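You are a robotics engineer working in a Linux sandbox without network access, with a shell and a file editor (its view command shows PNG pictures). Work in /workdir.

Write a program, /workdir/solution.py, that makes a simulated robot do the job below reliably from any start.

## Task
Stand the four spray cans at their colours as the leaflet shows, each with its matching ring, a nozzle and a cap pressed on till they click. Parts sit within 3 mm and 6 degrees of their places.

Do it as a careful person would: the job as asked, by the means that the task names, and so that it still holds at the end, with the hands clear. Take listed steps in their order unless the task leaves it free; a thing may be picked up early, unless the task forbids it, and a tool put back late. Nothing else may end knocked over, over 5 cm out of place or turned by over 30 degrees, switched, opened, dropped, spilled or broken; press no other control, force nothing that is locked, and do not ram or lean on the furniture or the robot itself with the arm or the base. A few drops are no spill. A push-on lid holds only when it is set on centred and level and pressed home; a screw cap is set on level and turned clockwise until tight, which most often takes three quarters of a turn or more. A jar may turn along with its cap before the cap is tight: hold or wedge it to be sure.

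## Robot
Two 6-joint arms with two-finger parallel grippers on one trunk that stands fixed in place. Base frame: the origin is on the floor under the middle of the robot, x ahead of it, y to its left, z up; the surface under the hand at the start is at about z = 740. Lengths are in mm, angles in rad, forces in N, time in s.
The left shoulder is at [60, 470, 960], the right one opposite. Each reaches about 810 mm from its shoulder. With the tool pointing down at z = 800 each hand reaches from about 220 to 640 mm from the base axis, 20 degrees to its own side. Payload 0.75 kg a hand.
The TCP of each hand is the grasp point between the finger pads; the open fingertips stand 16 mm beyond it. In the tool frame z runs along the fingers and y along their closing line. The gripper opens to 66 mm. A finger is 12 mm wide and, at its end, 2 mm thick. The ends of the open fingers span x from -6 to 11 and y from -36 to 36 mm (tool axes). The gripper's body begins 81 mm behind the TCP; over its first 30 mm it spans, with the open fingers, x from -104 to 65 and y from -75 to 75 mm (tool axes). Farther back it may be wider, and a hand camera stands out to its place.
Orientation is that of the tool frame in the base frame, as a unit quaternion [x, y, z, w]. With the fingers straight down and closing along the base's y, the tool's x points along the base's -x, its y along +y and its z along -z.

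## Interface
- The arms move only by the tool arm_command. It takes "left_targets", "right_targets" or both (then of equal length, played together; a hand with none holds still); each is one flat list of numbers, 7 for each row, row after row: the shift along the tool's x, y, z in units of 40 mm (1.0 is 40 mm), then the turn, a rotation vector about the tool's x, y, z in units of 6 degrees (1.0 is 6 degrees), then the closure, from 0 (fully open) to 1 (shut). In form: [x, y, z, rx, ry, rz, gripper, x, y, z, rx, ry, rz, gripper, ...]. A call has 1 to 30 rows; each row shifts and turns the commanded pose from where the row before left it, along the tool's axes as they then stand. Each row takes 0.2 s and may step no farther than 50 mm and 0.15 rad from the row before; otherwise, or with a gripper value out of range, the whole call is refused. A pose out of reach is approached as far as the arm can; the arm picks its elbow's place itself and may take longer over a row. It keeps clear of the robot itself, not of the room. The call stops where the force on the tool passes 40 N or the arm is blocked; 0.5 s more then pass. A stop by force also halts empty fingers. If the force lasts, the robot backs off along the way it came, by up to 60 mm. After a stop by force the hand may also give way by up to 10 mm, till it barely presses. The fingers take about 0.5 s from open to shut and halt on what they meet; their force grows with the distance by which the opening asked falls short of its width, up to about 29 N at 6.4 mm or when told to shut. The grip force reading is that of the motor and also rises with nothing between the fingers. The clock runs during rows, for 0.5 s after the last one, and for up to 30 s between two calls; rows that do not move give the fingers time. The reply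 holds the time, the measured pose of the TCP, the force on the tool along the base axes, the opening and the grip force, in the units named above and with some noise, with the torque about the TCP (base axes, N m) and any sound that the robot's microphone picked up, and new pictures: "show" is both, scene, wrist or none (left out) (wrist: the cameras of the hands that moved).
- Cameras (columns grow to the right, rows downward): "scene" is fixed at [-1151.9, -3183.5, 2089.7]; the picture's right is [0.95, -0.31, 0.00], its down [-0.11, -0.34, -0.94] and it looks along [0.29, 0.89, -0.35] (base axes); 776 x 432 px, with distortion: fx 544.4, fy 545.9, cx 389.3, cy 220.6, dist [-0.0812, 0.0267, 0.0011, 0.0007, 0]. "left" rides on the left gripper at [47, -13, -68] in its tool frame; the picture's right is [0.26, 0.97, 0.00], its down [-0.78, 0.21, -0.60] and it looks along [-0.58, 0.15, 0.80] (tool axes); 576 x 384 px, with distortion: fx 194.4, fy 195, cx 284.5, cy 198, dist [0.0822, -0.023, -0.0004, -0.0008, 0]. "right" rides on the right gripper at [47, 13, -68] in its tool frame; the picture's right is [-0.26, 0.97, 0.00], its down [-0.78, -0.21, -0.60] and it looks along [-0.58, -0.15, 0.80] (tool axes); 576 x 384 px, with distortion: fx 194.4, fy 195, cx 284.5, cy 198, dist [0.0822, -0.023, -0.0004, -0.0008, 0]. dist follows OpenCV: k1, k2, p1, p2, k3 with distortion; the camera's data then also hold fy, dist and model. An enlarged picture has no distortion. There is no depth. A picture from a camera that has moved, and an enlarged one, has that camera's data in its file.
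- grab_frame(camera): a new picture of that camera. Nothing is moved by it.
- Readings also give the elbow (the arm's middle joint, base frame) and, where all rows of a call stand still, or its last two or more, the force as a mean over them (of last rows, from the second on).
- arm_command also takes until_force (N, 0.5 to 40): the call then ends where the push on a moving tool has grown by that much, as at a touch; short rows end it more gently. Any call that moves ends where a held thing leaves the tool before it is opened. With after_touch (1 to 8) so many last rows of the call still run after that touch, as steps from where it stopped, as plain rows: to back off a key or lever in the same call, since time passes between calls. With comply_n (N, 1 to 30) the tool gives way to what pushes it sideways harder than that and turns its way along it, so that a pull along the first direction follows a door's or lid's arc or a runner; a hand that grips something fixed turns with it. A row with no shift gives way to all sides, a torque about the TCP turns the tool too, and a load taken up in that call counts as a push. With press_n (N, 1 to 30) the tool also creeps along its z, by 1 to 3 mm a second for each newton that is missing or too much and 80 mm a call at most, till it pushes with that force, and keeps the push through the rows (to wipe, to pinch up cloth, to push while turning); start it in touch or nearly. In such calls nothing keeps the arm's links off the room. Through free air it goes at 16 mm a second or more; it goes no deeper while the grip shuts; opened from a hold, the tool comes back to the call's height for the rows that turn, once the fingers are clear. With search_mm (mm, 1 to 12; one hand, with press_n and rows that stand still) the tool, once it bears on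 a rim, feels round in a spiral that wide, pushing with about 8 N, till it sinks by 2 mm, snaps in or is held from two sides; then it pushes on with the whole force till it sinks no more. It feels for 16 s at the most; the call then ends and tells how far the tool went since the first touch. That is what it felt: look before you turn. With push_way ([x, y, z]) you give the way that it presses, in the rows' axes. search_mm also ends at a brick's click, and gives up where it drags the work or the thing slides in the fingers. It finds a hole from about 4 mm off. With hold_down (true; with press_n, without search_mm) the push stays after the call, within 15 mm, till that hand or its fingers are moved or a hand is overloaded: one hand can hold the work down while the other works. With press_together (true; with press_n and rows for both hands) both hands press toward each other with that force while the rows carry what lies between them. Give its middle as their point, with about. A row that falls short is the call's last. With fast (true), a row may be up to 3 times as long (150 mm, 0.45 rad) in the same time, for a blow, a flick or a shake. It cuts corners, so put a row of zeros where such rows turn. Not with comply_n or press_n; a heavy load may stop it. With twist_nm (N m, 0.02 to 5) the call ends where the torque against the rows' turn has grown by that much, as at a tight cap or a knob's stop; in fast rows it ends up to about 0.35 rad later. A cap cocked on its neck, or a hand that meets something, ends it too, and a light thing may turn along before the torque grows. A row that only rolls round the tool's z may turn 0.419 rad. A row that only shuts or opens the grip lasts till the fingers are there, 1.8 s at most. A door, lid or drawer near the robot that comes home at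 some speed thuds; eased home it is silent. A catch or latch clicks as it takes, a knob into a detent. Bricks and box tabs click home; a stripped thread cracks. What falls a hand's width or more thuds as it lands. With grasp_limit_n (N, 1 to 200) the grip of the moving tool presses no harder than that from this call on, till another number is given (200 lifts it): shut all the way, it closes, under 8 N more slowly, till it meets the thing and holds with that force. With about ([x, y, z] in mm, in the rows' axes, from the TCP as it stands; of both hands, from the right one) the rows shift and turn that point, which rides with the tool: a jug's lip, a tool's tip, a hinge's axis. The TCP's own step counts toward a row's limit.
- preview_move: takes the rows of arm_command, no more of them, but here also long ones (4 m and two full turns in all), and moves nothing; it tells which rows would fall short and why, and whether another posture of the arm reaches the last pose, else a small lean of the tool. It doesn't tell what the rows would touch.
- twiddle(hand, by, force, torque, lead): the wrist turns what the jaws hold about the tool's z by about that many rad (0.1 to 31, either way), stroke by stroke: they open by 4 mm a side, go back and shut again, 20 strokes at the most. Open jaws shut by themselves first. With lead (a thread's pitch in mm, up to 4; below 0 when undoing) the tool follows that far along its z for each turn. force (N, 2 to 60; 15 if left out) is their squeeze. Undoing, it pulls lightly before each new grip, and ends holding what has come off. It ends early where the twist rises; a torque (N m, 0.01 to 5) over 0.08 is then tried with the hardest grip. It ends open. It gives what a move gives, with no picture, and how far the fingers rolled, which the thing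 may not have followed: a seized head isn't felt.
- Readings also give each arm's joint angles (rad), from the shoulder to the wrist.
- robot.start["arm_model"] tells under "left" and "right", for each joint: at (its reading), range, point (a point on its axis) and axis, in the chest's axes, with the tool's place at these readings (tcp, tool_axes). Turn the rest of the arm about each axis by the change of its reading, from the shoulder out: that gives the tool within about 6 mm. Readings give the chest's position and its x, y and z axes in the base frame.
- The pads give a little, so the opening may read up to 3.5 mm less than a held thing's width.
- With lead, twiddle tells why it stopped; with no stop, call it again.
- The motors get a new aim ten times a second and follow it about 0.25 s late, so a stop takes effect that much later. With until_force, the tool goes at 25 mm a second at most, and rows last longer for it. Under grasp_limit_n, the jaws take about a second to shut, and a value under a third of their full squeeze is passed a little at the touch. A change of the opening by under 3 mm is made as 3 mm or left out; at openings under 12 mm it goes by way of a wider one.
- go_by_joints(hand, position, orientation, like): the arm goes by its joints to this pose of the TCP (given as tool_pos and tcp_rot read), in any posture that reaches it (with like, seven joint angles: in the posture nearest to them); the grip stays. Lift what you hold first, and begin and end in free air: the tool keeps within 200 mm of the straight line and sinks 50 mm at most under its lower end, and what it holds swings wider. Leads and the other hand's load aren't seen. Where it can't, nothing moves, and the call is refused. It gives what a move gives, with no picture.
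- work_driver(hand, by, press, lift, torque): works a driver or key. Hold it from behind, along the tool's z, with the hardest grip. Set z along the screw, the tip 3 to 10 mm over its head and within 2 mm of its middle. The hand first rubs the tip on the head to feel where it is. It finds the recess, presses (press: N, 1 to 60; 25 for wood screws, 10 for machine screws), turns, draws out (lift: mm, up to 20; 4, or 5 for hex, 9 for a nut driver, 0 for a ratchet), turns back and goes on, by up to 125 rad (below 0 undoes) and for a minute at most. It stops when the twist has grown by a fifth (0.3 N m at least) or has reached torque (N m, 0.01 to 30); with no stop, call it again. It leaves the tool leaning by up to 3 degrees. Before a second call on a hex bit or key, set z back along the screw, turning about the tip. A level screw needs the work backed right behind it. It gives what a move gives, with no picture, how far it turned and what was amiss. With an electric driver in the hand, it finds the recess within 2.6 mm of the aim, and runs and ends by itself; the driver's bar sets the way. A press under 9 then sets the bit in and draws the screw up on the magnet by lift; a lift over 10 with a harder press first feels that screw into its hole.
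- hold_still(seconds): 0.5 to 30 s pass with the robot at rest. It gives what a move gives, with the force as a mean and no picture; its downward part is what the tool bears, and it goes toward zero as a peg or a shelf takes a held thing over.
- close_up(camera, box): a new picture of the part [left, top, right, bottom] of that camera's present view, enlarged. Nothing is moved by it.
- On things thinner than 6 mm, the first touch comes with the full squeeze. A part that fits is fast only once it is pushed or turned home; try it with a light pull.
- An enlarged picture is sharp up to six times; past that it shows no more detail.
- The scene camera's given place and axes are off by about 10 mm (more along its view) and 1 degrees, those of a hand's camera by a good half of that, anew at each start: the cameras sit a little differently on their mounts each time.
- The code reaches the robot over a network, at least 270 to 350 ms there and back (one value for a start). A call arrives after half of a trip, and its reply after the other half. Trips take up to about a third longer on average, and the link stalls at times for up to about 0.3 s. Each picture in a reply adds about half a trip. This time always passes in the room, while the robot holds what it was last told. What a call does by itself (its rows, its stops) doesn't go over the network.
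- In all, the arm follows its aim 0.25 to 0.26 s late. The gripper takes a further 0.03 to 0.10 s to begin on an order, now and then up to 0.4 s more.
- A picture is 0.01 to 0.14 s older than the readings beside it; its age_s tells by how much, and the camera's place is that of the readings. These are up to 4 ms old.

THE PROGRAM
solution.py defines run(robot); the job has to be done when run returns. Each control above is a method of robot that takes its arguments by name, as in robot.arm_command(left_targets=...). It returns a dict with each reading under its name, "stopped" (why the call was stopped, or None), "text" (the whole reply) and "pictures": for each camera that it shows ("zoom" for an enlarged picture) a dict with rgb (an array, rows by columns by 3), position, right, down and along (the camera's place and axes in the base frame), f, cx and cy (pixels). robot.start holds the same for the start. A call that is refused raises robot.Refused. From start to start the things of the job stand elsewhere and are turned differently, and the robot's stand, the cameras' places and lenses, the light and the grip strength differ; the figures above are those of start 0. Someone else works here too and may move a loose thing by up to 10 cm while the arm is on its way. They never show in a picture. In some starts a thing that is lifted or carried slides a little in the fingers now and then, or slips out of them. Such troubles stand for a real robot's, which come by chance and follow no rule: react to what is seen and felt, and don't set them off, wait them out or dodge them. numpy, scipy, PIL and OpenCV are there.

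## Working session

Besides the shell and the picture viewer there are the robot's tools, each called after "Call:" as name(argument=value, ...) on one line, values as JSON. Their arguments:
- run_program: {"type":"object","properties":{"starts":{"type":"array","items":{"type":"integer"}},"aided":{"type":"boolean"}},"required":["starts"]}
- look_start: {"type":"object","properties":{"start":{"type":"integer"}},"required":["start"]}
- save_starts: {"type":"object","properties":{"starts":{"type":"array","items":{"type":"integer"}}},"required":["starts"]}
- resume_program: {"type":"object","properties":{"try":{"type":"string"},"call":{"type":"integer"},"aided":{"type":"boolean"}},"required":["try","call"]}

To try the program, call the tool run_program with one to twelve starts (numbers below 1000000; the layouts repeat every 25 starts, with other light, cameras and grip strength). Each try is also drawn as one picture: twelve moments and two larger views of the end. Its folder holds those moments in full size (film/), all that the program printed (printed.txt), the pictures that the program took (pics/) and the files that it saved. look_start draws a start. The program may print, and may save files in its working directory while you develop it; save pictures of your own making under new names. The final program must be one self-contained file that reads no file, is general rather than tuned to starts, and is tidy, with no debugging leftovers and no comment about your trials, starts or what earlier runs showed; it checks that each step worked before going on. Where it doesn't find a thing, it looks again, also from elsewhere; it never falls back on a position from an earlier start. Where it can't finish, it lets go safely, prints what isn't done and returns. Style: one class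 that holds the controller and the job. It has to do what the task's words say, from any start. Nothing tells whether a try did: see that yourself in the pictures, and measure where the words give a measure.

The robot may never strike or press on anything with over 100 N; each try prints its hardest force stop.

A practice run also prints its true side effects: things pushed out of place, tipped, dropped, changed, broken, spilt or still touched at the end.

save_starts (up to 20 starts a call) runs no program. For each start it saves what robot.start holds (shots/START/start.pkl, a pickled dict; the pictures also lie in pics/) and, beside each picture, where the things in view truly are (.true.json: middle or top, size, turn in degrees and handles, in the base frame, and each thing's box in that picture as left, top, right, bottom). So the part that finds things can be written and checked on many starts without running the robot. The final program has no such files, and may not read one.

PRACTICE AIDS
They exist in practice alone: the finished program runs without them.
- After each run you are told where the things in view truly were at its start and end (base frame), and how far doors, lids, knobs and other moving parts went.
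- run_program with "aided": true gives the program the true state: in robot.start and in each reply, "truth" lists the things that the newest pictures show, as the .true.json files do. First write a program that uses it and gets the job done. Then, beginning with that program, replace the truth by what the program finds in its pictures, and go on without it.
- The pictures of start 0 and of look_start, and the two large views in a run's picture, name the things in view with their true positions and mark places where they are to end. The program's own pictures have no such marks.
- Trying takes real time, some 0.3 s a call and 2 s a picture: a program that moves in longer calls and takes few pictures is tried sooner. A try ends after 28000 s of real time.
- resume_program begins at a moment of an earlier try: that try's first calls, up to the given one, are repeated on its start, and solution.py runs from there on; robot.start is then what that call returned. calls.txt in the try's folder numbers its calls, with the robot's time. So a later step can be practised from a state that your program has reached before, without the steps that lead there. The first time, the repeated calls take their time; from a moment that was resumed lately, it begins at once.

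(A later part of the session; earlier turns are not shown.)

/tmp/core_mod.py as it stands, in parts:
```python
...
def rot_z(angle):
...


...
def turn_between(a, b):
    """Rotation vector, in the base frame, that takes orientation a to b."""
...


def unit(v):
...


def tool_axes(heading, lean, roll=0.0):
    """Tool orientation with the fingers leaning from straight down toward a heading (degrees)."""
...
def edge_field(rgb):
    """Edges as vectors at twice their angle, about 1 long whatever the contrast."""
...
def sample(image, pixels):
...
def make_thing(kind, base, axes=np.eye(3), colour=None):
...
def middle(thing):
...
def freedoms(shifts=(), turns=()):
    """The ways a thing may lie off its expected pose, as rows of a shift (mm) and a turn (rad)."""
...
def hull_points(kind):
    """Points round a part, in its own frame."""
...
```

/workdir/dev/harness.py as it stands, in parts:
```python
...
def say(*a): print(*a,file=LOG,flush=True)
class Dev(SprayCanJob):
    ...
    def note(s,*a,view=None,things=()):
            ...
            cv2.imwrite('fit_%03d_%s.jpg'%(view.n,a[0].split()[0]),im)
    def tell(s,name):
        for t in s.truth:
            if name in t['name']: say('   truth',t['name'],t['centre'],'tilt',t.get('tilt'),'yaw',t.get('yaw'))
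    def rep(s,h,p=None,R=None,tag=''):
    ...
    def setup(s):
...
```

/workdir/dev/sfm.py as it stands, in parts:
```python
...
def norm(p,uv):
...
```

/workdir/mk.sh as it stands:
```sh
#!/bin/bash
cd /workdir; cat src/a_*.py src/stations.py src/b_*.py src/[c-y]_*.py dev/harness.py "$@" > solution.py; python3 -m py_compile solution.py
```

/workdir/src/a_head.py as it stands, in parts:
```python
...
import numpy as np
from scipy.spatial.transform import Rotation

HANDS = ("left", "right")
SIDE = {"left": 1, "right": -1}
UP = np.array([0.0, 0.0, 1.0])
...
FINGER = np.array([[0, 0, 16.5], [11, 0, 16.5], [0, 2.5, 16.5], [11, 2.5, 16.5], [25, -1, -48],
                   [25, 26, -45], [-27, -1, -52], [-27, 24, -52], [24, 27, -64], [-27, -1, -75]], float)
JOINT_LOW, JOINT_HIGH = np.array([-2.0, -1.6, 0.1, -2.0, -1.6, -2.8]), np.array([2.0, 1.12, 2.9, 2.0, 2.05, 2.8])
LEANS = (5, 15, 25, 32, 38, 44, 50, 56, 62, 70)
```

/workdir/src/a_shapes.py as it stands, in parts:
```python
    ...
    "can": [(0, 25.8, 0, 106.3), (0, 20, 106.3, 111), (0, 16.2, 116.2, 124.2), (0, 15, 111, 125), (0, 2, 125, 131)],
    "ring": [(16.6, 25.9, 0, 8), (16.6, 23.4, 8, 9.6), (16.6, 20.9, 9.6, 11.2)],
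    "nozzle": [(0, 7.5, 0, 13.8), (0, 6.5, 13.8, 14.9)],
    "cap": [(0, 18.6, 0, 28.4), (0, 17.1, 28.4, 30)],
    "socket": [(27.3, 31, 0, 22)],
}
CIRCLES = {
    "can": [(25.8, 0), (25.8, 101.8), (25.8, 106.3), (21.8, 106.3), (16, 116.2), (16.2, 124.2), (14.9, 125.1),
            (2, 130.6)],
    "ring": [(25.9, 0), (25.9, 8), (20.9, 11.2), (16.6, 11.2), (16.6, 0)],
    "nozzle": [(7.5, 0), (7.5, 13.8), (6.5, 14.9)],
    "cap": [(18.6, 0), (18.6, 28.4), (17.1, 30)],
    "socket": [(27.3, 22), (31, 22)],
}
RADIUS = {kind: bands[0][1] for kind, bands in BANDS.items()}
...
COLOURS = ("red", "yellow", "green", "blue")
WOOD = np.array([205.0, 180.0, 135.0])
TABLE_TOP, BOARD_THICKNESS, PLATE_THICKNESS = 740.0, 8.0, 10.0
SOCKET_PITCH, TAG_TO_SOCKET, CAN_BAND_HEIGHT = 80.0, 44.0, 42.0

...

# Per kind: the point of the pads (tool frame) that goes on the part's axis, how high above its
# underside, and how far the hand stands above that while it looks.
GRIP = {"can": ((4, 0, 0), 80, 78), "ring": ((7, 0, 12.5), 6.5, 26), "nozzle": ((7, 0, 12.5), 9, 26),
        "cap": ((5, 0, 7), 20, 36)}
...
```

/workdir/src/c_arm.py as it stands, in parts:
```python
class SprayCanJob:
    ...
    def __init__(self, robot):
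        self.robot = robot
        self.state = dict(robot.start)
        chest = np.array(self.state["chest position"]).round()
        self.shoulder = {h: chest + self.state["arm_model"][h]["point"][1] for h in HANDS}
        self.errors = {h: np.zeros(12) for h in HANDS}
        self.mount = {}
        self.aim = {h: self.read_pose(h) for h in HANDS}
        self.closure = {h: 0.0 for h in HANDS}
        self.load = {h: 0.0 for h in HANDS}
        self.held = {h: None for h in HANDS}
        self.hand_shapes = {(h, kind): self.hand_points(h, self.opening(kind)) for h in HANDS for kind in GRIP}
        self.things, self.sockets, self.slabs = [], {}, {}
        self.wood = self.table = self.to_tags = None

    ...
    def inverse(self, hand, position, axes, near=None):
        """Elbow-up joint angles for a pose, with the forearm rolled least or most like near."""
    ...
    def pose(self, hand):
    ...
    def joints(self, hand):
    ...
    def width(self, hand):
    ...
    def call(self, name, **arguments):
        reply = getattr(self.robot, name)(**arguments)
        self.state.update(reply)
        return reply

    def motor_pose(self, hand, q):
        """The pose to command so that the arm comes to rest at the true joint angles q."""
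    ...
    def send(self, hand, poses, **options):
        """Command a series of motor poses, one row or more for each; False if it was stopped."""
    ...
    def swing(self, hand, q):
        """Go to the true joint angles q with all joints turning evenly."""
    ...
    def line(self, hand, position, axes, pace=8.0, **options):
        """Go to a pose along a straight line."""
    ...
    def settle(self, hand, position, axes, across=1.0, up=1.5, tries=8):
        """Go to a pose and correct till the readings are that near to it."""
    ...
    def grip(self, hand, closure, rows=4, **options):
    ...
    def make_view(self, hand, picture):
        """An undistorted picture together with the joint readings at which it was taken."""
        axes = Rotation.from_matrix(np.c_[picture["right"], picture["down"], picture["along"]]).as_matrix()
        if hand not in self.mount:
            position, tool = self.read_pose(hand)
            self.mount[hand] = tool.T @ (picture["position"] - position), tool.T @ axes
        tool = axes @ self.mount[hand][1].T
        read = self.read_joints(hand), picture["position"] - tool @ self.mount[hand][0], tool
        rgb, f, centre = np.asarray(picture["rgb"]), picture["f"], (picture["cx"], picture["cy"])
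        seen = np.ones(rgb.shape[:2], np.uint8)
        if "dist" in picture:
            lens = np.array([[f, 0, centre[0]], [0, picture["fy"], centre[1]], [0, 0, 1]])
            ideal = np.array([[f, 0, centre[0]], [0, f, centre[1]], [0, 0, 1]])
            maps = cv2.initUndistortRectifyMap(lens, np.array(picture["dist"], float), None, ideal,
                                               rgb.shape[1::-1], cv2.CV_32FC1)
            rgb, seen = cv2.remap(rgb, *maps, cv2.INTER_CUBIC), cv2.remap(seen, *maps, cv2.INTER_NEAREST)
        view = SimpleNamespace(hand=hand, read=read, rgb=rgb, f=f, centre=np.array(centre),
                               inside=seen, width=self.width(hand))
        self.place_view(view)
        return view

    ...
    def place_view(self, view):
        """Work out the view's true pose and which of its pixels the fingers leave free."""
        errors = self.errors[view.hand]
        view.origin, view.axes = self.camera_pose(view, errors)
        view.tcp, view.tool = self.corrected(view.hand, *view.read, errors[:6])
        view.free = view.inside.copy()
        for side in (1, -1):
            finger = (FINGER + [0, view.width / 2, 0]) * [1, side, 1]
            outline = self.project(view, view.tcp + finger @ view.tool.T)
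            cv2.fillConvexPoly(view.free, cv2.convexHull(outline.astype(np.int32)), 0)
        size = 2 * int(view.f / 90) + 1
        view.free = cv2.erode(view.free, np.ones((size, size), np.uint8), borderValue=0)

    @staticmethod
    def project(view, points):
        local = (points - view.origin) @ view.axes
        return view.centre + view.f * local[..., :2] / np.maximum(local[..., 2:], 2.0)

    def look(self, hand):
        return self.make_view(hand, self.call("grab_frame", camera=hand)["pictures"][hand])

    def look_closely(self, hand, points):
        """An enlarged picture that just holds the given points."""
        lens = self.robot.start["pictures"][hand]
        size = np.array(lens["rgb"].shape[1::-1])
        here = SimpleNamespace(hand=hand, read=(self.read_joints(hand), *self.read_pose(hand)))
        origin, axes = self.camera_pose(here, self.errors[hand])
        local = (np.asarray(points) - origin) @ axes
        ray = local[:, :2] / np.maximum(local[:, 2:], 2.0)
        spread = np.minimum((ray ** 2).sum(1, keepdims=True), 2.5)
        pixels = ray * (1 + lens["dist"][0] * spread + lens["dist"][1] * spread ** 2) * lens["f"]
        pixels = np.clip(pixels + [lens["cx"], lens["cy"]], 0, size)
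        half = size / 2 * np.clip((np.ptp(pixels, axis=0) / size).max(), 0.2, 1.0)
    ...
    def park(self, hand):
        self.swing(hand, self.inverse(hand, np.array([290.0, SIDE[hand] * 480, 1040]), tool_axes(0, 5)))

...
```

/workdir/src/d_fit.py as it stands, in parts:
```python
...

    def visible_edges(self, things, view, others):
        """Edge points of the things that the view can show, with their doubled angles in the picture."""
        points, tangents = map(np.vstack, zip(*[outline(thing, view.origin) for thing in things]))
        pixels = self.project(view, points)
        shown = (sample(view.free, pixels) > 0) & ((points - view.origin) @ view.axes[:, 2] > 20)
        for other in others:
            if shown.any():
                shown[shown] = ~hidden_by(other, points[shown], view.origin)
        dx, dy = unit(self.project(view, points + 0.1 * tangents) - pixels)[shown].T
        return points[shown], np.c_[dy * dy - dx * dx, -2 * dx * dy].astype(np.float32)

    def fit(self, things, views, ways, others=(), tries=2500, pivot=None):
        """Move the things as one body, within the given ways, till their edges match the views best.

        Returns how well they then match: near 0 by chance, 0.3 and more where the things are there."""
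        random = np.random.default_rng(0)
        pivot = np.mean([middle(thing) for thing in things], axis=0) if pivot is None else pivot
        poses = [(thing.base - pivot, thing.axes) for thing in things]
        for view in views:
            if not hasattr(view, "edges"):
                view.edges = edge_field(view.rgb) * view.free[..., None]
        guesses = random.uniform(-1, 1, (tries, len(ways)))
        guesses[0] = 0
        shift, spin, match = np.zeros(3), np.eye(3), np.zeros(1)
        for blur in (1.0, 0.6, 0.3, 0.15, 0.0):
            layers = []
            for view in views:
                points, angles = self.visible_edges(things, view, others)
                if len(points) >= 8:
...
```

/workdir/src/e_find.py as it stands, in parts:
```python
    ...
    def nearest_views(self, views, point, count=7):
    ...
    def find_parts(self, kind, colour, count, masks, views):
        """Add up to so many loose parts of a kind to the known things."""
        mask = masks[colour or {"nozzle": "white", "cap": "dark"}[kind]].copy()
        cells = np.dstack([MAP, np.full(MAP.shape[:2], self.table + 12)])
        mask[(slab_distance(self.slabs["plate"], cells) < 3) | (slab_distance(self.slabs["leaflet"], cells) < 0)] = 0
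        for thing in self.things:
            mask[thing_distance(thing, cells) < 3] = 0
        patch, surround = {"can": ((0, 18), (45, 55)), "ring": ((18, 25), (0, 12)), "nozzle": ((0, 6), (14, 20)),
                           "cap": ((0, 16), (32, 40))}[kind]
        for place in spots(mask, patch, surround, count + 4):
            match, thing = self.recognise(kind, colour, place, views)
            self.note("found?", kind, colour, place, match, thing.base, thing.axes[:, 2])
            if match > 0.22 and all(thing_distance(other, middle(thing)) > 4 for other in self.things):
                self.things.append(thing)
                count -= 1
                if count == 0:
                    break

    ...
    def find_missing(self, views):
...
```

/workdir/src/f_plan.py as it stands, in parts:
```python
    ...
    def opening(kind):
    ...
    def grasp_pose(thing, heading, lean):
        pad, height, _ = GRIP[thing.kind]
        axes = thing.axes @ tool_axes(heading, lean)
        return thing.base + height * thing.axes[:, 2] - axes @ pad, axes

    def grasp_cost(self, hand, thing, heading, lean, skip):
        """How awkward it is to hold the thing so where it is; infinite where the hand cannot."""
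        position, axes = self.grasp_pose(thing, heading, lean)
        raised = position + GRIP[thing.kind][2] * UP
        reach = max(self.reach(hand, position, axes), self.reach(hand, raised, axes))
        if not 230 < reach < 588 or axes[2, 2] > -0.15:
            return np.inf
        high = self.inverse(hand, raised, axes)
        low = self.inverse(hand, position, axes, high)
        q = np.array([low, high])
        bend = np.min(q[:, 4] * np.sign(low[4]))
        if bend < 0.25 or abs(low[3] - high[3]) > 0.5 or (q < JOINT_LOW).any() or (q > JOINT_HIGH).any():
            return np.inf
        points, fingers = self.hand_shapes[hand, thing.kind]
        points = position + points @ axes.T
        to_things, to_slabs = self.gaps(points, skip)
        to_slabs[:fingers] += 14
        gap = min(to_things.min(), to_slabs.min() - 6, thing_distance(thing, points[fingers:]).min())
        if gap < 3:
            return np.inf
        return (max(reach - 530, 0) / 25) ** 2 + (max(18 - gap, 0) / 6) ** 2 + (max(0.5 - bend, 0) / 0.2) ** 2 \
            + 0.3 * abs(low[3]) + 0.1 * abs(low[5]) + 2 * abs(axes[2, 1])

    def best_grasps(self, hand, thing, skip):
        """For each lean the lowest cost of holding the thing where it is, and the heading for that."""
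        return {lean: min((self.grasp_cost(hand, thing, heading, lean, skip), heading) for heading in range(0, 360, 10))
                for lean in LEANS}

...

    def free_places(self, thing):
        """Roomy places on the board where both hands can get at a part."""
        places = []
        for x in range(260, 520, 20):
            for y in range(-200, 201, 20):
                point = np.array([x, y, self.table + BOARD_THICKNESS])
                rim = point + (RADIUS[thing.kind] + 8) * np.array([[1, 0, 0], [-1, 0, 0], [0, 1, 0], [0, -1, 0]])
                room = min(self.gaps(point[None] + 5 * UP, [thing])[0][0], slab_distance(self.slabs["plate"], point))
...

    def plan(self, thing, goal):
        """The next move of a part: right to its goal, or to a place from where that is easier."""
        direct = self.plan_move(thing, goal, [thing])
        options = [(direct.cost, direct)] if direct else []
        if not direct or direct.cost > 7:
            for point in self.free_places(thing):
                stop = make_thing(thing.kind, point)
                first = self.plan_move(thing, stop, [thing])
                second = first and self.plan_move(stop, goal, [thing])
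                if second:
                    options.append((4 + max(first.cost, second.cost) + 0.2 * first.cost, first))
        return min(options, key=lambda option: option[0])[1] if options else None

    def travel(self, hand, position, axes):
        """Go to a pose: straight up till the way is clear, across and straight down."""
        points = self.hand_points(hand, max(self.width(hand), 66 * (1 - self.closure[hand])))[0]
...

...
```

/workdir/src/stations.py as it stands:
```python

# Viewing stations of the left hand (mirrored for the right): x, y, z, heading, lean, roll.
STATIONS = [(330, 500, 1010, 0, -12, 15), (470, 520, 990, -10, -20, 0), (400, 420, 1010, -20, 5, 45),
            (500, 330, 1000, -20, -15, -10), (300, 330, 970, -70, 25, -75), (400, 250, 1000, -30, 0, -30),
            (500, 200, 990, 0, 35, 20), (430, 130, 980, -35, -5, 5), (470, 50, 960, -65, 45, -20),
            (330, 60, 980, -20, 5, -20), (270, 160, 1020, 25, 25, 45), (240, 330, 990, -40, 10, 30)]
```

```bash
cd /workdir; python3 - <<'E'
s=open('src/a_shapes.py').read()
s=s.replace('"can": [(25.8, 0), (25.8, 101.8), (25.8, 106.3), (21.8, 106.3), (16, 116.2), (16.2, 124.2), (14.9, 125.1),\n            (2, 130.6)],',
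 '"can": [(25.8, 0), (25.8, 24.6), (25.8, 67.6), (25.8, 101.8), (25.8, 106.3), (21.8, 106.3), (16, 116.2),\n            (16.2, 124.2), (14.9, 125.1), (2, 130.6)],')
s=s.replace('(16.6, 11.2), (16.6, 0)]','(16.6, 11.2), (16.6, 5.5)]')
s=s.replace('"ring": [(16.6, 25.9, 0, 8),','"ring": [(19, 25.9, 0, 8),')
s=s.replace('"socket": [(27.3, 31, 0, 22)]','"socket": [(26.6, 31, 0, 20.6), (28.4, 30.5, 20.6, 22.4)]').replace('"socket": [(27.3, 22), (31, 22)]','"socket": [(26.6, 20.6), (31, 22)]')
s=s.replace('80.0, 44.0, 42.0','80.0, 44.0, 46.0')
a=s.index('# Per kind')
s=s[:a]+'''# How each kind of part is handled: the point of the pads (tool frame) that goes on its axis and how high
# above its underside; how far over that the hand looks at it; how high its underside ends above that of
# the socket or can that takes it; how far above this seat the two first meet, and how far the click is.
HANDLING = {
    "can": SimpleNamespace(pad=(4, 0, 0), height=80, rise=78, seat=0.0, overlap=22.5, click=0.0),
    "ring": SimpleNamespace(pad=(7, 0, 12.5), height=6.5, rise=26, seat=106.3, overlap=19, click=1.5),
    "nozzle": SimpleNamespace(pad=(7, 0, 12.5), height=9, rise=26, seat=125.5, overlap=5.5, click=3.5),
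    "cap": SimpleNamespace(pad=(5, 0, 7), height=20, rise=36, seat=117.5, overlap=23, click=1.5),
}
OUTLET = np.array([7.9, 0.0, 10.3])
'''
open('src/a_shapes.py','w').write(s)

s=open('src/a_head.py').read()
s=s.replace("from scipy.spatial.transform","from scipy.spatial import ConvexHull\nfrom scipy.spatial.transform")
s=s.replace("JOINT_LOW,","FINGER_FACES = ConvexHull(FINGER).equations\nJOINT_LOW,")
open('src/a_head.py','w').write(s)

s=open('src/c_arm.py').read()
s=s.replace("for kind in GRIP}","for kind in HANDLING}")
s=s.replace("        self.state.update(reply)\n","        self.state.update(reply)\n        self.clicks += any(word in line for line in reply[\"text\"].splitlines() if line.startswith(\"heard\")\n                           for word in (\"snap\", \"click\"))\n")
s=s.replace("        self.things, self.sockets, self.slabs","        self.clicks = 0\n        self.things, self.sockets, self.slabs")
open('src/c_arm.py','w').write(s)

s=open('src/d_fit.py').read()
s=s.replace('''    def visible_edges(''','''    @staticmethod
    def behind_fingers(view, points):
        hidden = np.zeros(len(points), bool)
        for side in (1, -1):
            local = ((np.vstack([view.origin, points]) - view.tcp) @ view.tool) * [1, side, 1] - [0, view.width / 2, 0]
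            outside = local @ FINGER_FACES[:, :3].T + FINGER_FACES[:, 3] - 0.3
            slope = outside[1:] - outside[0]
            crossing = -outside[0] / np.where(slope == 0, 1e-9, slope)
            hidden |= np.where(slope < 0, crossing, 0).max(1) < np.where(slope < 0, 1, crossing).min(1)
        return hidden

    def visible_edges(''')
s=s.replace('''        shown = (sample(view.free, pixels) > 0) & ((points - view.origin) @ view.axes[:, 2] > 20)
''','''        shown = (sample(view.inside, pixels) > 0) & ((points - view.origin) @ view.axes[:, 2] > 20)
        shown &= ~self.behind_fingers(view, points)
''')
s=s.replace("edge_field(view.rgb) * view.free[..., None]","edge_field(view.rgb) * view.inside[..., None]")
open('src/d_fit.py','w').write(s)

s=open('src/c_arm.py').read()
s=s.replace("inside=seen, width","inside=cv2.erode(seen, np.ones((7, 7), np.uint8), borderValue=0), width")
s=s.replace('''        size = 2 * int(view.f / 90) + 1
        view.free = cv2.erode(view.free, np.ones((size, size), np.uint8), borderValue=0)
''','''        view.free = cv2.erode(view.free, np.ones((5, 5), np.uint8))
''')
open('src/c_arm.py','w').write(s)

s=open('src/f_plan.py').read()
s=s.replace('''        pad, height, _ = GRIP[thing.kind]
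        axes = thing.axes @ tool_axes(heading, lean)
        return thing.base + height * thing.axes[:, 2] - axes @ pad, axes''','''        how, axes = HANDLING[thing.kind], thing.axes @ tool_axes(heading, lean)
        return thing.base + how.height * thing.axes[:, 2] - axes @ how.pad, axes''')
s=s.replace("GRIP[thing.kind][2] * UP","HANDLING[thing.kind].rise * UP")
a=s.index("    def best_grasps("); b=s.index("    def free_places(")
s=s[:a]+'''    def grasp_costs(self, thing, skip):
        """The cost of holding the thing where it is, by hand, lean and heading."""
        return np.array([[[self.grasp_cost(hand, thing, heading, lean, skip) for heading in HEADINGS]
                          for lean in LEANS] for hand in HANDS])

    @staticmethod
    def cheapest_move(picks, places, goal):
        """The best hand, lean and headings for one move; a nozzle's outlet ties its two headings together."""
        costs = picks[..., :, None] + places[..., None, :] + ((np.array(LEANS) / 40) ** 2)[:, None, None]
        if goal.kind == "nozzle":
            costs = np.where(np.eye(len(HEADINGS), dtype=bool), costs, np.inf)
        hand, lean, pick, place = np.unravel_index(costs.argmin(), costs.shape)
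        return SimpleNamespace(cost=costs.min(), hand=HANDS[hand], lean=LEANS[lean], pick=HEADINGS[pick],
                               place=HEADINGS[place], goal=goal)

'''+s[b:]
a=s.index("    def plan(self"); b=s.index("    def travel(")
s=s[:a]+'''    def plan(self, thing, goal):
        """The next move of a part: right to its goal, or to a place from where that is easier; None if none."""
        picks, places = self.grasp_costs(thing, [thing]), self.grasp_costs(goal, [thing])
        direct = self.cheapest_move(picks, places, goal)
        options = [(direct.cost, direct)]
        if direct.cost > 8 and np.isfinite(picks).any() and np.isfinite(places).any():
            for point in self.free_places(thing):
                stop = make_thing(thing.kind, point, goal.axes)
                there = self.grasp_costs(stop, [thing])
                first, second = self.cheapest_move(picks, there, stop), self.cheapest_move(there, places, goal)
                options.append((4 + max(first.cost, second.cost) + 0.2 * first.cost, first))
        cost, move = min(options, key=lambda option: option[0])
        return move if np.isfinite(cost) else None

'''+s[b:]
s=s.replace("+ 0.3 * abs(low[3]) + 0.1 * abs(low[5])","+ 0.3 * abs(low[3]) + 0.15 * low[5] ** 2")
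open('src/f_plan.py','w').write(s)
E
echo 'HEADINGS = tuple(range(0, 360, 10))' >> src/a_head.py
cat > src/g_handle.py <<'E'

    # ------------------------------------------------------------------ measuring from close by

    def others(self, *things):
        return [t for t in self.things if all(t is not thing for thing in things)]

    @staticmethod
    def frame_points(thing):
        """Points that a close picture of the thing has to hold: all of it, or the top of a standing can."""
        points = hull_points(thing.kind)
        if thing.kind == "can" and thing.axes[2, 2] > 0.8:
            points = points[points[:, 2] > 90]
        points = thing.base + points @ thing.axes.T
        return np.vstack([points + 7 * step for step in np.vstack([np.eye(3), -np.eye(3)])])

    def read_outlet(self, nozzle, views):
        """Turn the nozzle's axes so that x goes through its red outlet; False if no view shows it."""
        angles = np.radians(np.arange(0, 360, 3))
        turned = nozzle.axes @ np.array([rot_z(angle) for angle in angles])
        points, red, count = nozzle.base + turned @ OUTLET, 0.0, 0.5
        for view in views:
            r, g, b = (sample(view.rgb, self.project(view, points)) * (WOOD / self.wood)).T
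            faces = (unit(view.origin - points) * turned[:, :, 0]).sum(1) > 0.1
            red, count = red + faces * np.maximum((r + b) / 2 - g, 0) / np.maximum(r, 60), count + faces
        red = red / count
        self.note("outlet", red.max(), np.degrees(angles[red.argmax()]))
        if red.max() < 0.05:
            return False
        weight = np.maximum(red - red.max() / 2, 0)
        nozzle.axes = nozzle.axes @ rot_z(np.angle(weight @ np.exp(1j * angles)))
        return True

    def locate(self, hand, thing):
        """Measure a thing at rest in a close picture; False if it is not where it was."""
        view = self.look_closely(hand, self.frame_points(thing))
        seen = make_thing(thing.kind, thing.base, thing.axes)
        upright = abs(thing.axes[2, 2])
        turns = [] if upright > 0.9999 else [UP * 0.12] if upright < 0.5 else np.diag([0.12, 0.12, 0])[:2]
        match = self.fit([seen], [view], freedoms(np.diag([8, 8, 5]), turns), self.others(thing))
        self.note("locate", thing.kind, match, seen.base - thing.base, seen.axes[:, 2], view=view, things=[seen])
        if match < 0.35:
            return False
        thing.base, thing.axes = seen.base, seen.axes
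        if thing.kind == "nozzle" and not self.read_outlet(thing, [view]):
            x, y, _ = (view.origin - thing.base) @ thing.axes
            if x > 0.3 * abs(y):
                thing.axes = thing.axes @ rot_z(np.arctan2(-y, -x))
        return True

    def carry_along(self, hand, position, axes):
        """Put the held part where the tool's pose has it."""
        thing = self.held[hand]
        thing.base, thing.axes = position + axes @ thing.grip[0], axes @ thing.grip[1]

    def holding(self, hand):
        return abs(self.width(hand) + 1.5 - 2 * RADIUS[self.held[hand].kind]) < 4

    def measure_held(self, hand, view):
        """Measure how the part sits between the fingers, near where it was or else slid farther."""
        thing = self.held[hand]
        self.carry_along(hand, view.tcp, view.tool)
        x, y, z = view.tool.T
        options = []
        for slide, tilt, handicap in ((4, 0.04, 0.0), (14, 0.35, 0.05)):
            seen = make_thing(thing.kind, thing.base, thing.axes)
            match = self.fit([seen], [view], freedoms([slide * x, 2 * y, slide * z], [tilt * y]),
                             tries=int(500 * slide), pivot=view.tcp + view.tool @ HANDLING[thing.kind].pad)
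            options.append((match - handicap, seen))
        match, seen = max(options, key=lambda option: option[0])
        self.note("held", thing.kind, options[0][0], options[1][0], (seen.base - thing.base) @ view.tool, seen.axes[:, 2], view=view, things=[seen])
        if match > 0.25:
            thing.grip = (seen.base - view.tcp) @ view.tool, view.tool.T @ seen.axes
            self.carry_along(hand, view.tcp, view.tool)
        return match > 0.25

    # ------------------------------------------------------------------ handling

    def take_turn(self, hand):
        """Have the other hand out of the way."""
        if self.working not in (None, hand):
            self.park(self.working)
        self.working = hand

    def pick(self, thing, plan):
        """Look at the part from above, take it and lift it. Tells "held", "turned", "gone" or "missed"."""
        hand, rise = plan.hand, HANDLING[thing.kind].rise * UP
        self.grip(hand, 1 - self.opening(thing.kind) / 66, rows=1)
        position, planned = self.grasp_pose(thing, plan.pick, plan.lean)
        self.travel(hand, position + rise, planned)
        if not self.locate(hand, thing):
            return "gone"
        position, axes = self.grasp_pose(thing, plan.pick, plan.lean)
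        if np.linalg.norm(turn_between(planned, axes)) > 0.3:
            return "turned"
        self.line(hand, position + 0.8 * rise, axes)
        self.line(hand, position + 5 * UP, axes)
        self.settle(hand, position, axes, across=1.2, up=1.0)
        self.note("at part", self.pose(hand)[0] - position)
        self.debug("before", hand, thing)
        self.grip(hand, 1.0, rows=5)
        self.debug("after", hand, thing)
        position, axes = self.pose(hand)
        offset = (thing.base - position) @ axes
        offset[1] -= (middle(thing) - position) @ axes[:, 1]
        thing.grip = offset, axes.T @ thing.axes
        self.held[hand], self.load[hand] = thing, CAN_MASS * (thing.kind == "can")
        if self.holding(hand):
            self.line(hand, position + 25 * UP, axes)
        self.note("gripped", self.width(hand))
        if self.holding(hand):
            return "held"
        self.release(hand)
        return "missed"

    def placing_pose(self, hand, goal, heading):
        """The tool's pose that has the held part upright at the goal, with the fingers toward a heading."""
        offset, held_axes = self.held[hand].grip
        axes = goal.axes @ tool_axes(heading, np.degrees(np.arctan2(-held_axes[0, 2], -held_axes[2, 2])))
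        return goal.base - axes @ offset, axes

    def lower(self, hand, position, axes):
        """Lower the hand step by step to a pose or till it bears on something; tells how high it stayed."""
        above, stalls = self.pose(hand)[0][2] - position[2], 0
        while stalls < 2 and above > -1.5:
            moved_on = self.line(hand, position + max(above - 5, -3.5) * UP, axes)
            before, above = above, self.pose(hand)[0][2] - position[2]
            stalls = 2 if not moved_on else stalls + 1 if before - above < 0.7 else 0
            self.rep(hand, position, axes, "  lower")
        return above

    def press(self, hand, axes, forces):
        """Push straight down, harder step by step, till there is a click.

        The arm is a spring: it is aimed at where the same force as a weight would take it."""
        clicks, load, anchor = self.clicks, self.load[hand], self.pose(hand)[0]
        aim = anchor.copy()
        for force in forces:
            self.load[hand] = load - force / 9.81
            aim[2] = self.pose(hand)[0][2] - 1
            q = self.inverse(hand, aim, axes, self.joints(hand))
            moved_on = self.send(hand, [self.motor_pose(hand, q)] * 3)
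            self.rep(hand, anchor, axes, "  press %d" % force)
            if self.clicks > clicks or not moved_on:
                break
            aim += np.clip(0.7 * (anchor - self.pose(hand)[0]), -3, 3)
        self.load[hand] = load
        return self.clicks > clicks

    def release(self, hand):
        """Stop pushing, open the fingers and draw them up and away."""
        thing = self.held[hand]
        self.carry_along(hand, *self.pose(hand))
        self.load[hand], self.held[hand] = 0.0, None
        self.send(hand, [self.motor_pose(hand, self.joints(hand))] * 2)
        self.grip(hand, 1 - self.opening(thing.kind) / 66, rows=4)
        position, axes = self.pose(hand)
        self.line(hand, position + HANDLING[thing.kind].rise * UP, axes)

    def stack(self, colour):
        """The can of a colour and the parts that are on it."""
        return [t for t in self.things if t.done == colour]

    def deliver(self, plan, colour):
        """Carry the held part to the plan's goal and set it down there, or on the can of a colour till it clicks."""
        hand, goal = plan.hand, plan.goal
        thing = self.held[hand]
        how = HANDLING[thing.kind]
        overlap = how.overlap if colour else 0.0
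        stack = self.stack(colour) if colour else []
        position, axes = self.placing_pose(hand, goal, plan.place)
        self.travel(hand, position + (overlap + 14) * UP, axes)
        for attempt in range(5):
            self.line(hand, position + (overlap + 14) * UP, axes)
            if not self.holding(hand):
                break
            self.carry_along(hand, *self.pose(hand))
            framed = np.vstack([self.frame_points(t) for t in [thing] + stack])
            view = self.look(hand) if thing.kind == "can" else self.look_closely(hand, framed)
            self.measure_held(hand, view)
            if stack:
                before = stack[0].base
                match = self.fit(stack, [view], freedoms(np.diag([5, 5, 4])), stack + [thing])
                self.note("target", match, stack[0].base - before, view=view, things=stack + [thing])
                goal.base = goal.base + stack[0].base - before
            position, axes = self.placing_pose(hand, goal, plan.place)
            position = position + self.test_offset(colour, attempt)
            self.settle(hand, position + (overlap + 4) * UP, axes, across=0.7, up=2.0)
            self.rep(hand, position, axes, "hover")
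            clicks = self.clicks
            above = self.lower(hand, position, axes)
            if above < how.click + 3.5:
                if stack and self.clicks == clicks:
                    self.press(hand, axes, range(6, 33, 3))
                if not stack or self.clicks > clicks:
                    self.release(hand)
                    thing.base, thing.axes = goal.base, goal.axes
                    return True
        self.release(hand)
        return False
E
cat > src/h_job.py <<'E'

    # ------------------------------------------------------------------ the job

    def install(self, kind, colour):
        """Bring one part to its place on the socket or can of a colour."""
        for _ in range(8):
            under = self.sockets[colour] if kind == "can" else self.stack(colour)[0]
            loose = [t for t in self.things if t.kind == kind and not t.done and t.colour in (colour, None)]
            if not loose:
                return False
            thing = min(loose, key=lambda t: np.linalg.norm(t.base - under.base))
            facing = rot_z(np.arctan2(self.to_tags[1], self.to_tags[0]))
            goal = make_thing(kind, under.base + HANDLING[kind].seat * UP, facing)
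            plan = self.plan(thing, goal)
            if not plan:
                return False
            final = plan.goal is goal
            self.note("PLAN", kind, colour, plan.cost, plan.hand, plan.lean, plan.pick, plan.place, plan.goal.base, final)
            self.take_turn(plan.hand)
            if final and kind == "can":
                self.travel(plan.hand, under.base + 75 * UP, self.grasp_pose(goal, plan.place, plan.lean)[1])
                self.locate(plan.hand, under)
                goal.base = under.base
            outcome = self.pick(thing, plan)
            self.note("pick", outcome)
            if outcome == "held" and self.deliver(plan, colour if final else None) and final:
                self.locate(plan.hand, thing)
                self.note("seated", thing.base - under.base)
                self.tell(colour if kind in ("can", "ring") else kind)
                thing.done = colour
                return True
        return False

    def assemble(self):
        centre = np.mean([socket.base for socket in self.sockets.values()], axis=0)
        order = sorted(COLOURS, key=lambda colour: abs(self.sockets[colour].base[1]))
        for kind in HANDLING:
            for colour in order:
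                self.install(kind, colour)
        self.take_turn(None)
E
python3 - <<'E'
s=open('/workdir/src/c_arm.py').read()
s=s.replace("        self.clicks = 0\n","        self.clicks, self.working = 0, None\n")
s=s.replace('''        self.swing(hand, self.inverse(hand, np.array([290.0, SIDE[hand] * 480, 1040]), tool_axes(0, 5)))''','''        position, axes = np.array([290.0, SIDE[hand] * 480, 1040]), tool_axes(0, 5)
        if self.slabs:
            self.travel(hand, position, axes)
        else:
            self.swing(hand, self.inverse(hand, position, axes))''')
open('/workdir/src/c_arm.py','w').write(s)
s=open('/workdir/src/e_find.py').read()
s=s.replace('''                self.things.append(thing)
''','''                if kind == "nozzle":
                    self.read_outlet(thing, self.nearest_views(views, thing.base, 12))
                self.things.append(thing)
''')
open('/workdir/src/e_find.py','w').write(s)
s=open('/workdir/src/a_shapes.py').read()
s=s.replace("OUTLET =","CAN_MASS = 0.2\nOUTLET =")
open('/workdir/src/a_shapes.py','w').write(s)
s=open('/workdir/dev/harness.py').read()
s=s.replace("    def tell(","    def debug(s,*a): pass\n    def test_offset(s,*a): return 0\n    def tell(")
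open('/workdir/dev/harness.py','w').write(s)
E
cat > dev/e3.py <<'E'
def experiment(j):
    V=j.setup(); seen=set()
    def debug(tag,h,th):
        if (tag,th.kind) in seen or th.kind=='can': return
        seen.add((tag,th.kind)); v=j.look_closely(h,j.frame_points(th)); t=make_thing(th.kind,th.base,th.axes)
        m=j.fit([t],[v],freedoms(np.eye(3)*4)); j.note(tag,m,(t.base-th.base),(t.base-th.base)@v.tool,view=v,things=[t])
    j.debug=debug
    def off(c,a):
        d=0 if a or not c else dict(yellow=0,green=1.0,red=1.7,blue=2.6)[c]
        if d: say('OFFSET',d)
        return d*np.array([-.6,.8,0])
    j.test_offset=off
    j.assemble()
E
./mk.sh dev/e3.py; cd dev; python3 - <<'E'
from lib import *
j,V,d=load('011_start0'); j.note=print; j.find_missing(V[:24]); 
for t in j.things:
    if t.kind=='nozzle': print(t.base,np.degrees(np.arctan2(t.axes[1,0],t.axes[0,0])))
E
```

```text
found? ring red [450. -92.] 0.5555362105369568 [449.94 -92.54 746.67] [0. 0. 1.]
found? ring yellow [448.  74.] 0.4301506578922272 [447.4   73.26 746.55] [0. 0. 1.]
found? ring green [ 438. -178.] 0.5133299231529236 [ 440.   -178.54  745.98] [0. 0. 1.]
found? ring blue [464.  -6.] 0.5618854761123657 [465.82  -7.04 746.58] [0. 0. 1.]
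found? can red [430. 152.] 0.5122448205947876 [428.71 152.76 745.83] [0. 0. 1.]
found? can yellow [532. 388.] 0.49757611751556396 [533.01 388.78 738.28] [0. 0. 1.]
found? can green [574. 184.] 0.3997179865837097 [563.59 178.5  745.55] [0. 0. 1.]
found? can blue [450. 256.] 0.5046131610870361 [448.18 260.81 746.13] [0. 0. 1.]
found? nozzle None [ 374. -144.] 0.6335784196853638 [ 373.94 -143.08  746.54] [0. 0. 1.]
outlet 0.04022382283326259 168.0
found? nozzle None [374. -82.] 0.6657273769378662 [372.76 -82.97 746.73] [0. 0. 1.]
outlet 0.040657672495690286 174.0
found? nozzle None [372. -24.] 0.6126871705055237 [371.77 -23.23 747.02] [0. 0. 1.]
outlet 0.04602318807310657 174.0
found? nozzle None [398.  16.] 0.64254230260849 [397.16  17.21 746.43] [0. 0. 1.]
outlet 0.0940507235928776 246.00000000000003
found? cap None [ 510. -272.] 0.7161099314689636 [ 508.26 -274.27  745.39] [0. 0. 1.]
found? cap None [ 514. -458.] 0.5345786809921265 [ 508.97 -462.5   737.63] [0. 0. 1.]
found? cap None [ 544. -378.] 0.6898435354232788 [ 542.32 -379.9   745.05] [0. 0. 1.]
found? cap None [ 650. -300.] 0.5759140849113464 [ 642.77 -302.34  744.89] [0. 0. 1.]
[ 373.94 -143.08  746.54] 0.0
[372.76 -82.97 746.73] 0.0
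[371.77 -23.23 747.02] 0.0
[397.16  17.21 746.43] -113.04597001124829
```

```bash
cd /workdir; sed -i 's/if red.max() < 0.05:/if red.max() < 0.025:/' src/g_handle.py; ./mk.sh dev/e3.py
```

```text
(no output)
```

Call:
run_program(starts=[12], aided=true)

```text
start 12: the program ran to its end; ended at 950 s after 544 calls; force stops 0; side effects: cans nozzle2 is still touched; picture: runs/012_start12/film.png
truly, at the start (base frame, mm): can stand middle [490.0, 0.0, 764.0], turned -90.0 degrees; red spray can middle [382.0, 216.0, 813.0], turned -59.0 degrees; yellow spray can middle [491.0, 288.0, 813.0], turned 99.0 degrees; green spray can middle [571.0, 262.0, 813.0], turned 63.0 degrees; blue spray can middle [362.0, 365.0, 813.0], turned 17.0 degrees; red colour ring middle [368.0, -73.0, 754.0], turned -70.0 degrees; white nozzle middle [308.0, 90.0, 755.0], turned -90.0 degrees; black safety cap middle [472.0, -216.0, 763.0], turned 18.0 degrees; yellow colour ring middle [385.0, 125.0, 754.0], turned -90.0 degrees; white nozzle middle [308.0, 30.0, 755.0], turned -90.0 degrees; black safety cap middle [420.0, -325.0, 763.0], turned -90.0 degrees; green colour ring middle [350.0, -184.0, 754.0], turned 36.0 degrees; white nozzle middle [308.0, -30.0, 755.0], turned -90.0 degrees; black safety cap middle [542.0, -225.0, 763.0], turned -54.0 degrees; blue colour ring middle [385.0, 42.0, 754.0], turned -90.0 degrees; white nozzle middle [308.0, -90.0, 755.0], turned -90.0 degrees
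truly, at the end (base frame, mm): can stand middle [491.0, 1.0, 764.0], turned -90.0 degrees; red spray can middle [500.0, 122.0, 823.0], turned -67.0 degrees; yellow spray can middle [501.0, 41.0, 823.0], turned 60.0 degrees; green spray can middle [500.0, -38.0, 823.0], turned 104.0 degrees; blue spray can middle [501.0, -118.0, 823.0], turned -13.0 degrees; red colour ring middle [500.0, 122.0, 870.0], turned -51.0 degrees; white nozzle middle [308.0, 90.0, 755.0], turned -90.0 degrees; black safety cap middle [472.0, -216.0, 763.0], turned 18.0 degrees; yellow colour ring middle [501.0, 41.0, 870.0], turned -118.0 degrees; white nozzle middle [308.0, 30.0, 755.0], turned -90.0 degrees; black safety cap middle [420.0, -325.0, 763.0], turned -90.0 degrees; green colour ring middle [500.0, -38.0, 870.0], turned 68.0 degrees; white nozzle middle [305.0, -31.0, 778.0], turned -84.0 degrees; black safety cap middle [542.0, -225.0, 763.0], turned -53.0 degrees; blue colour ring middle [501.0, -118.0, 870.0], turned -110.0 degrees; white nozzle middle [308.0, -90.0, 755.0], turned -90.0 degrees
CRASH
```

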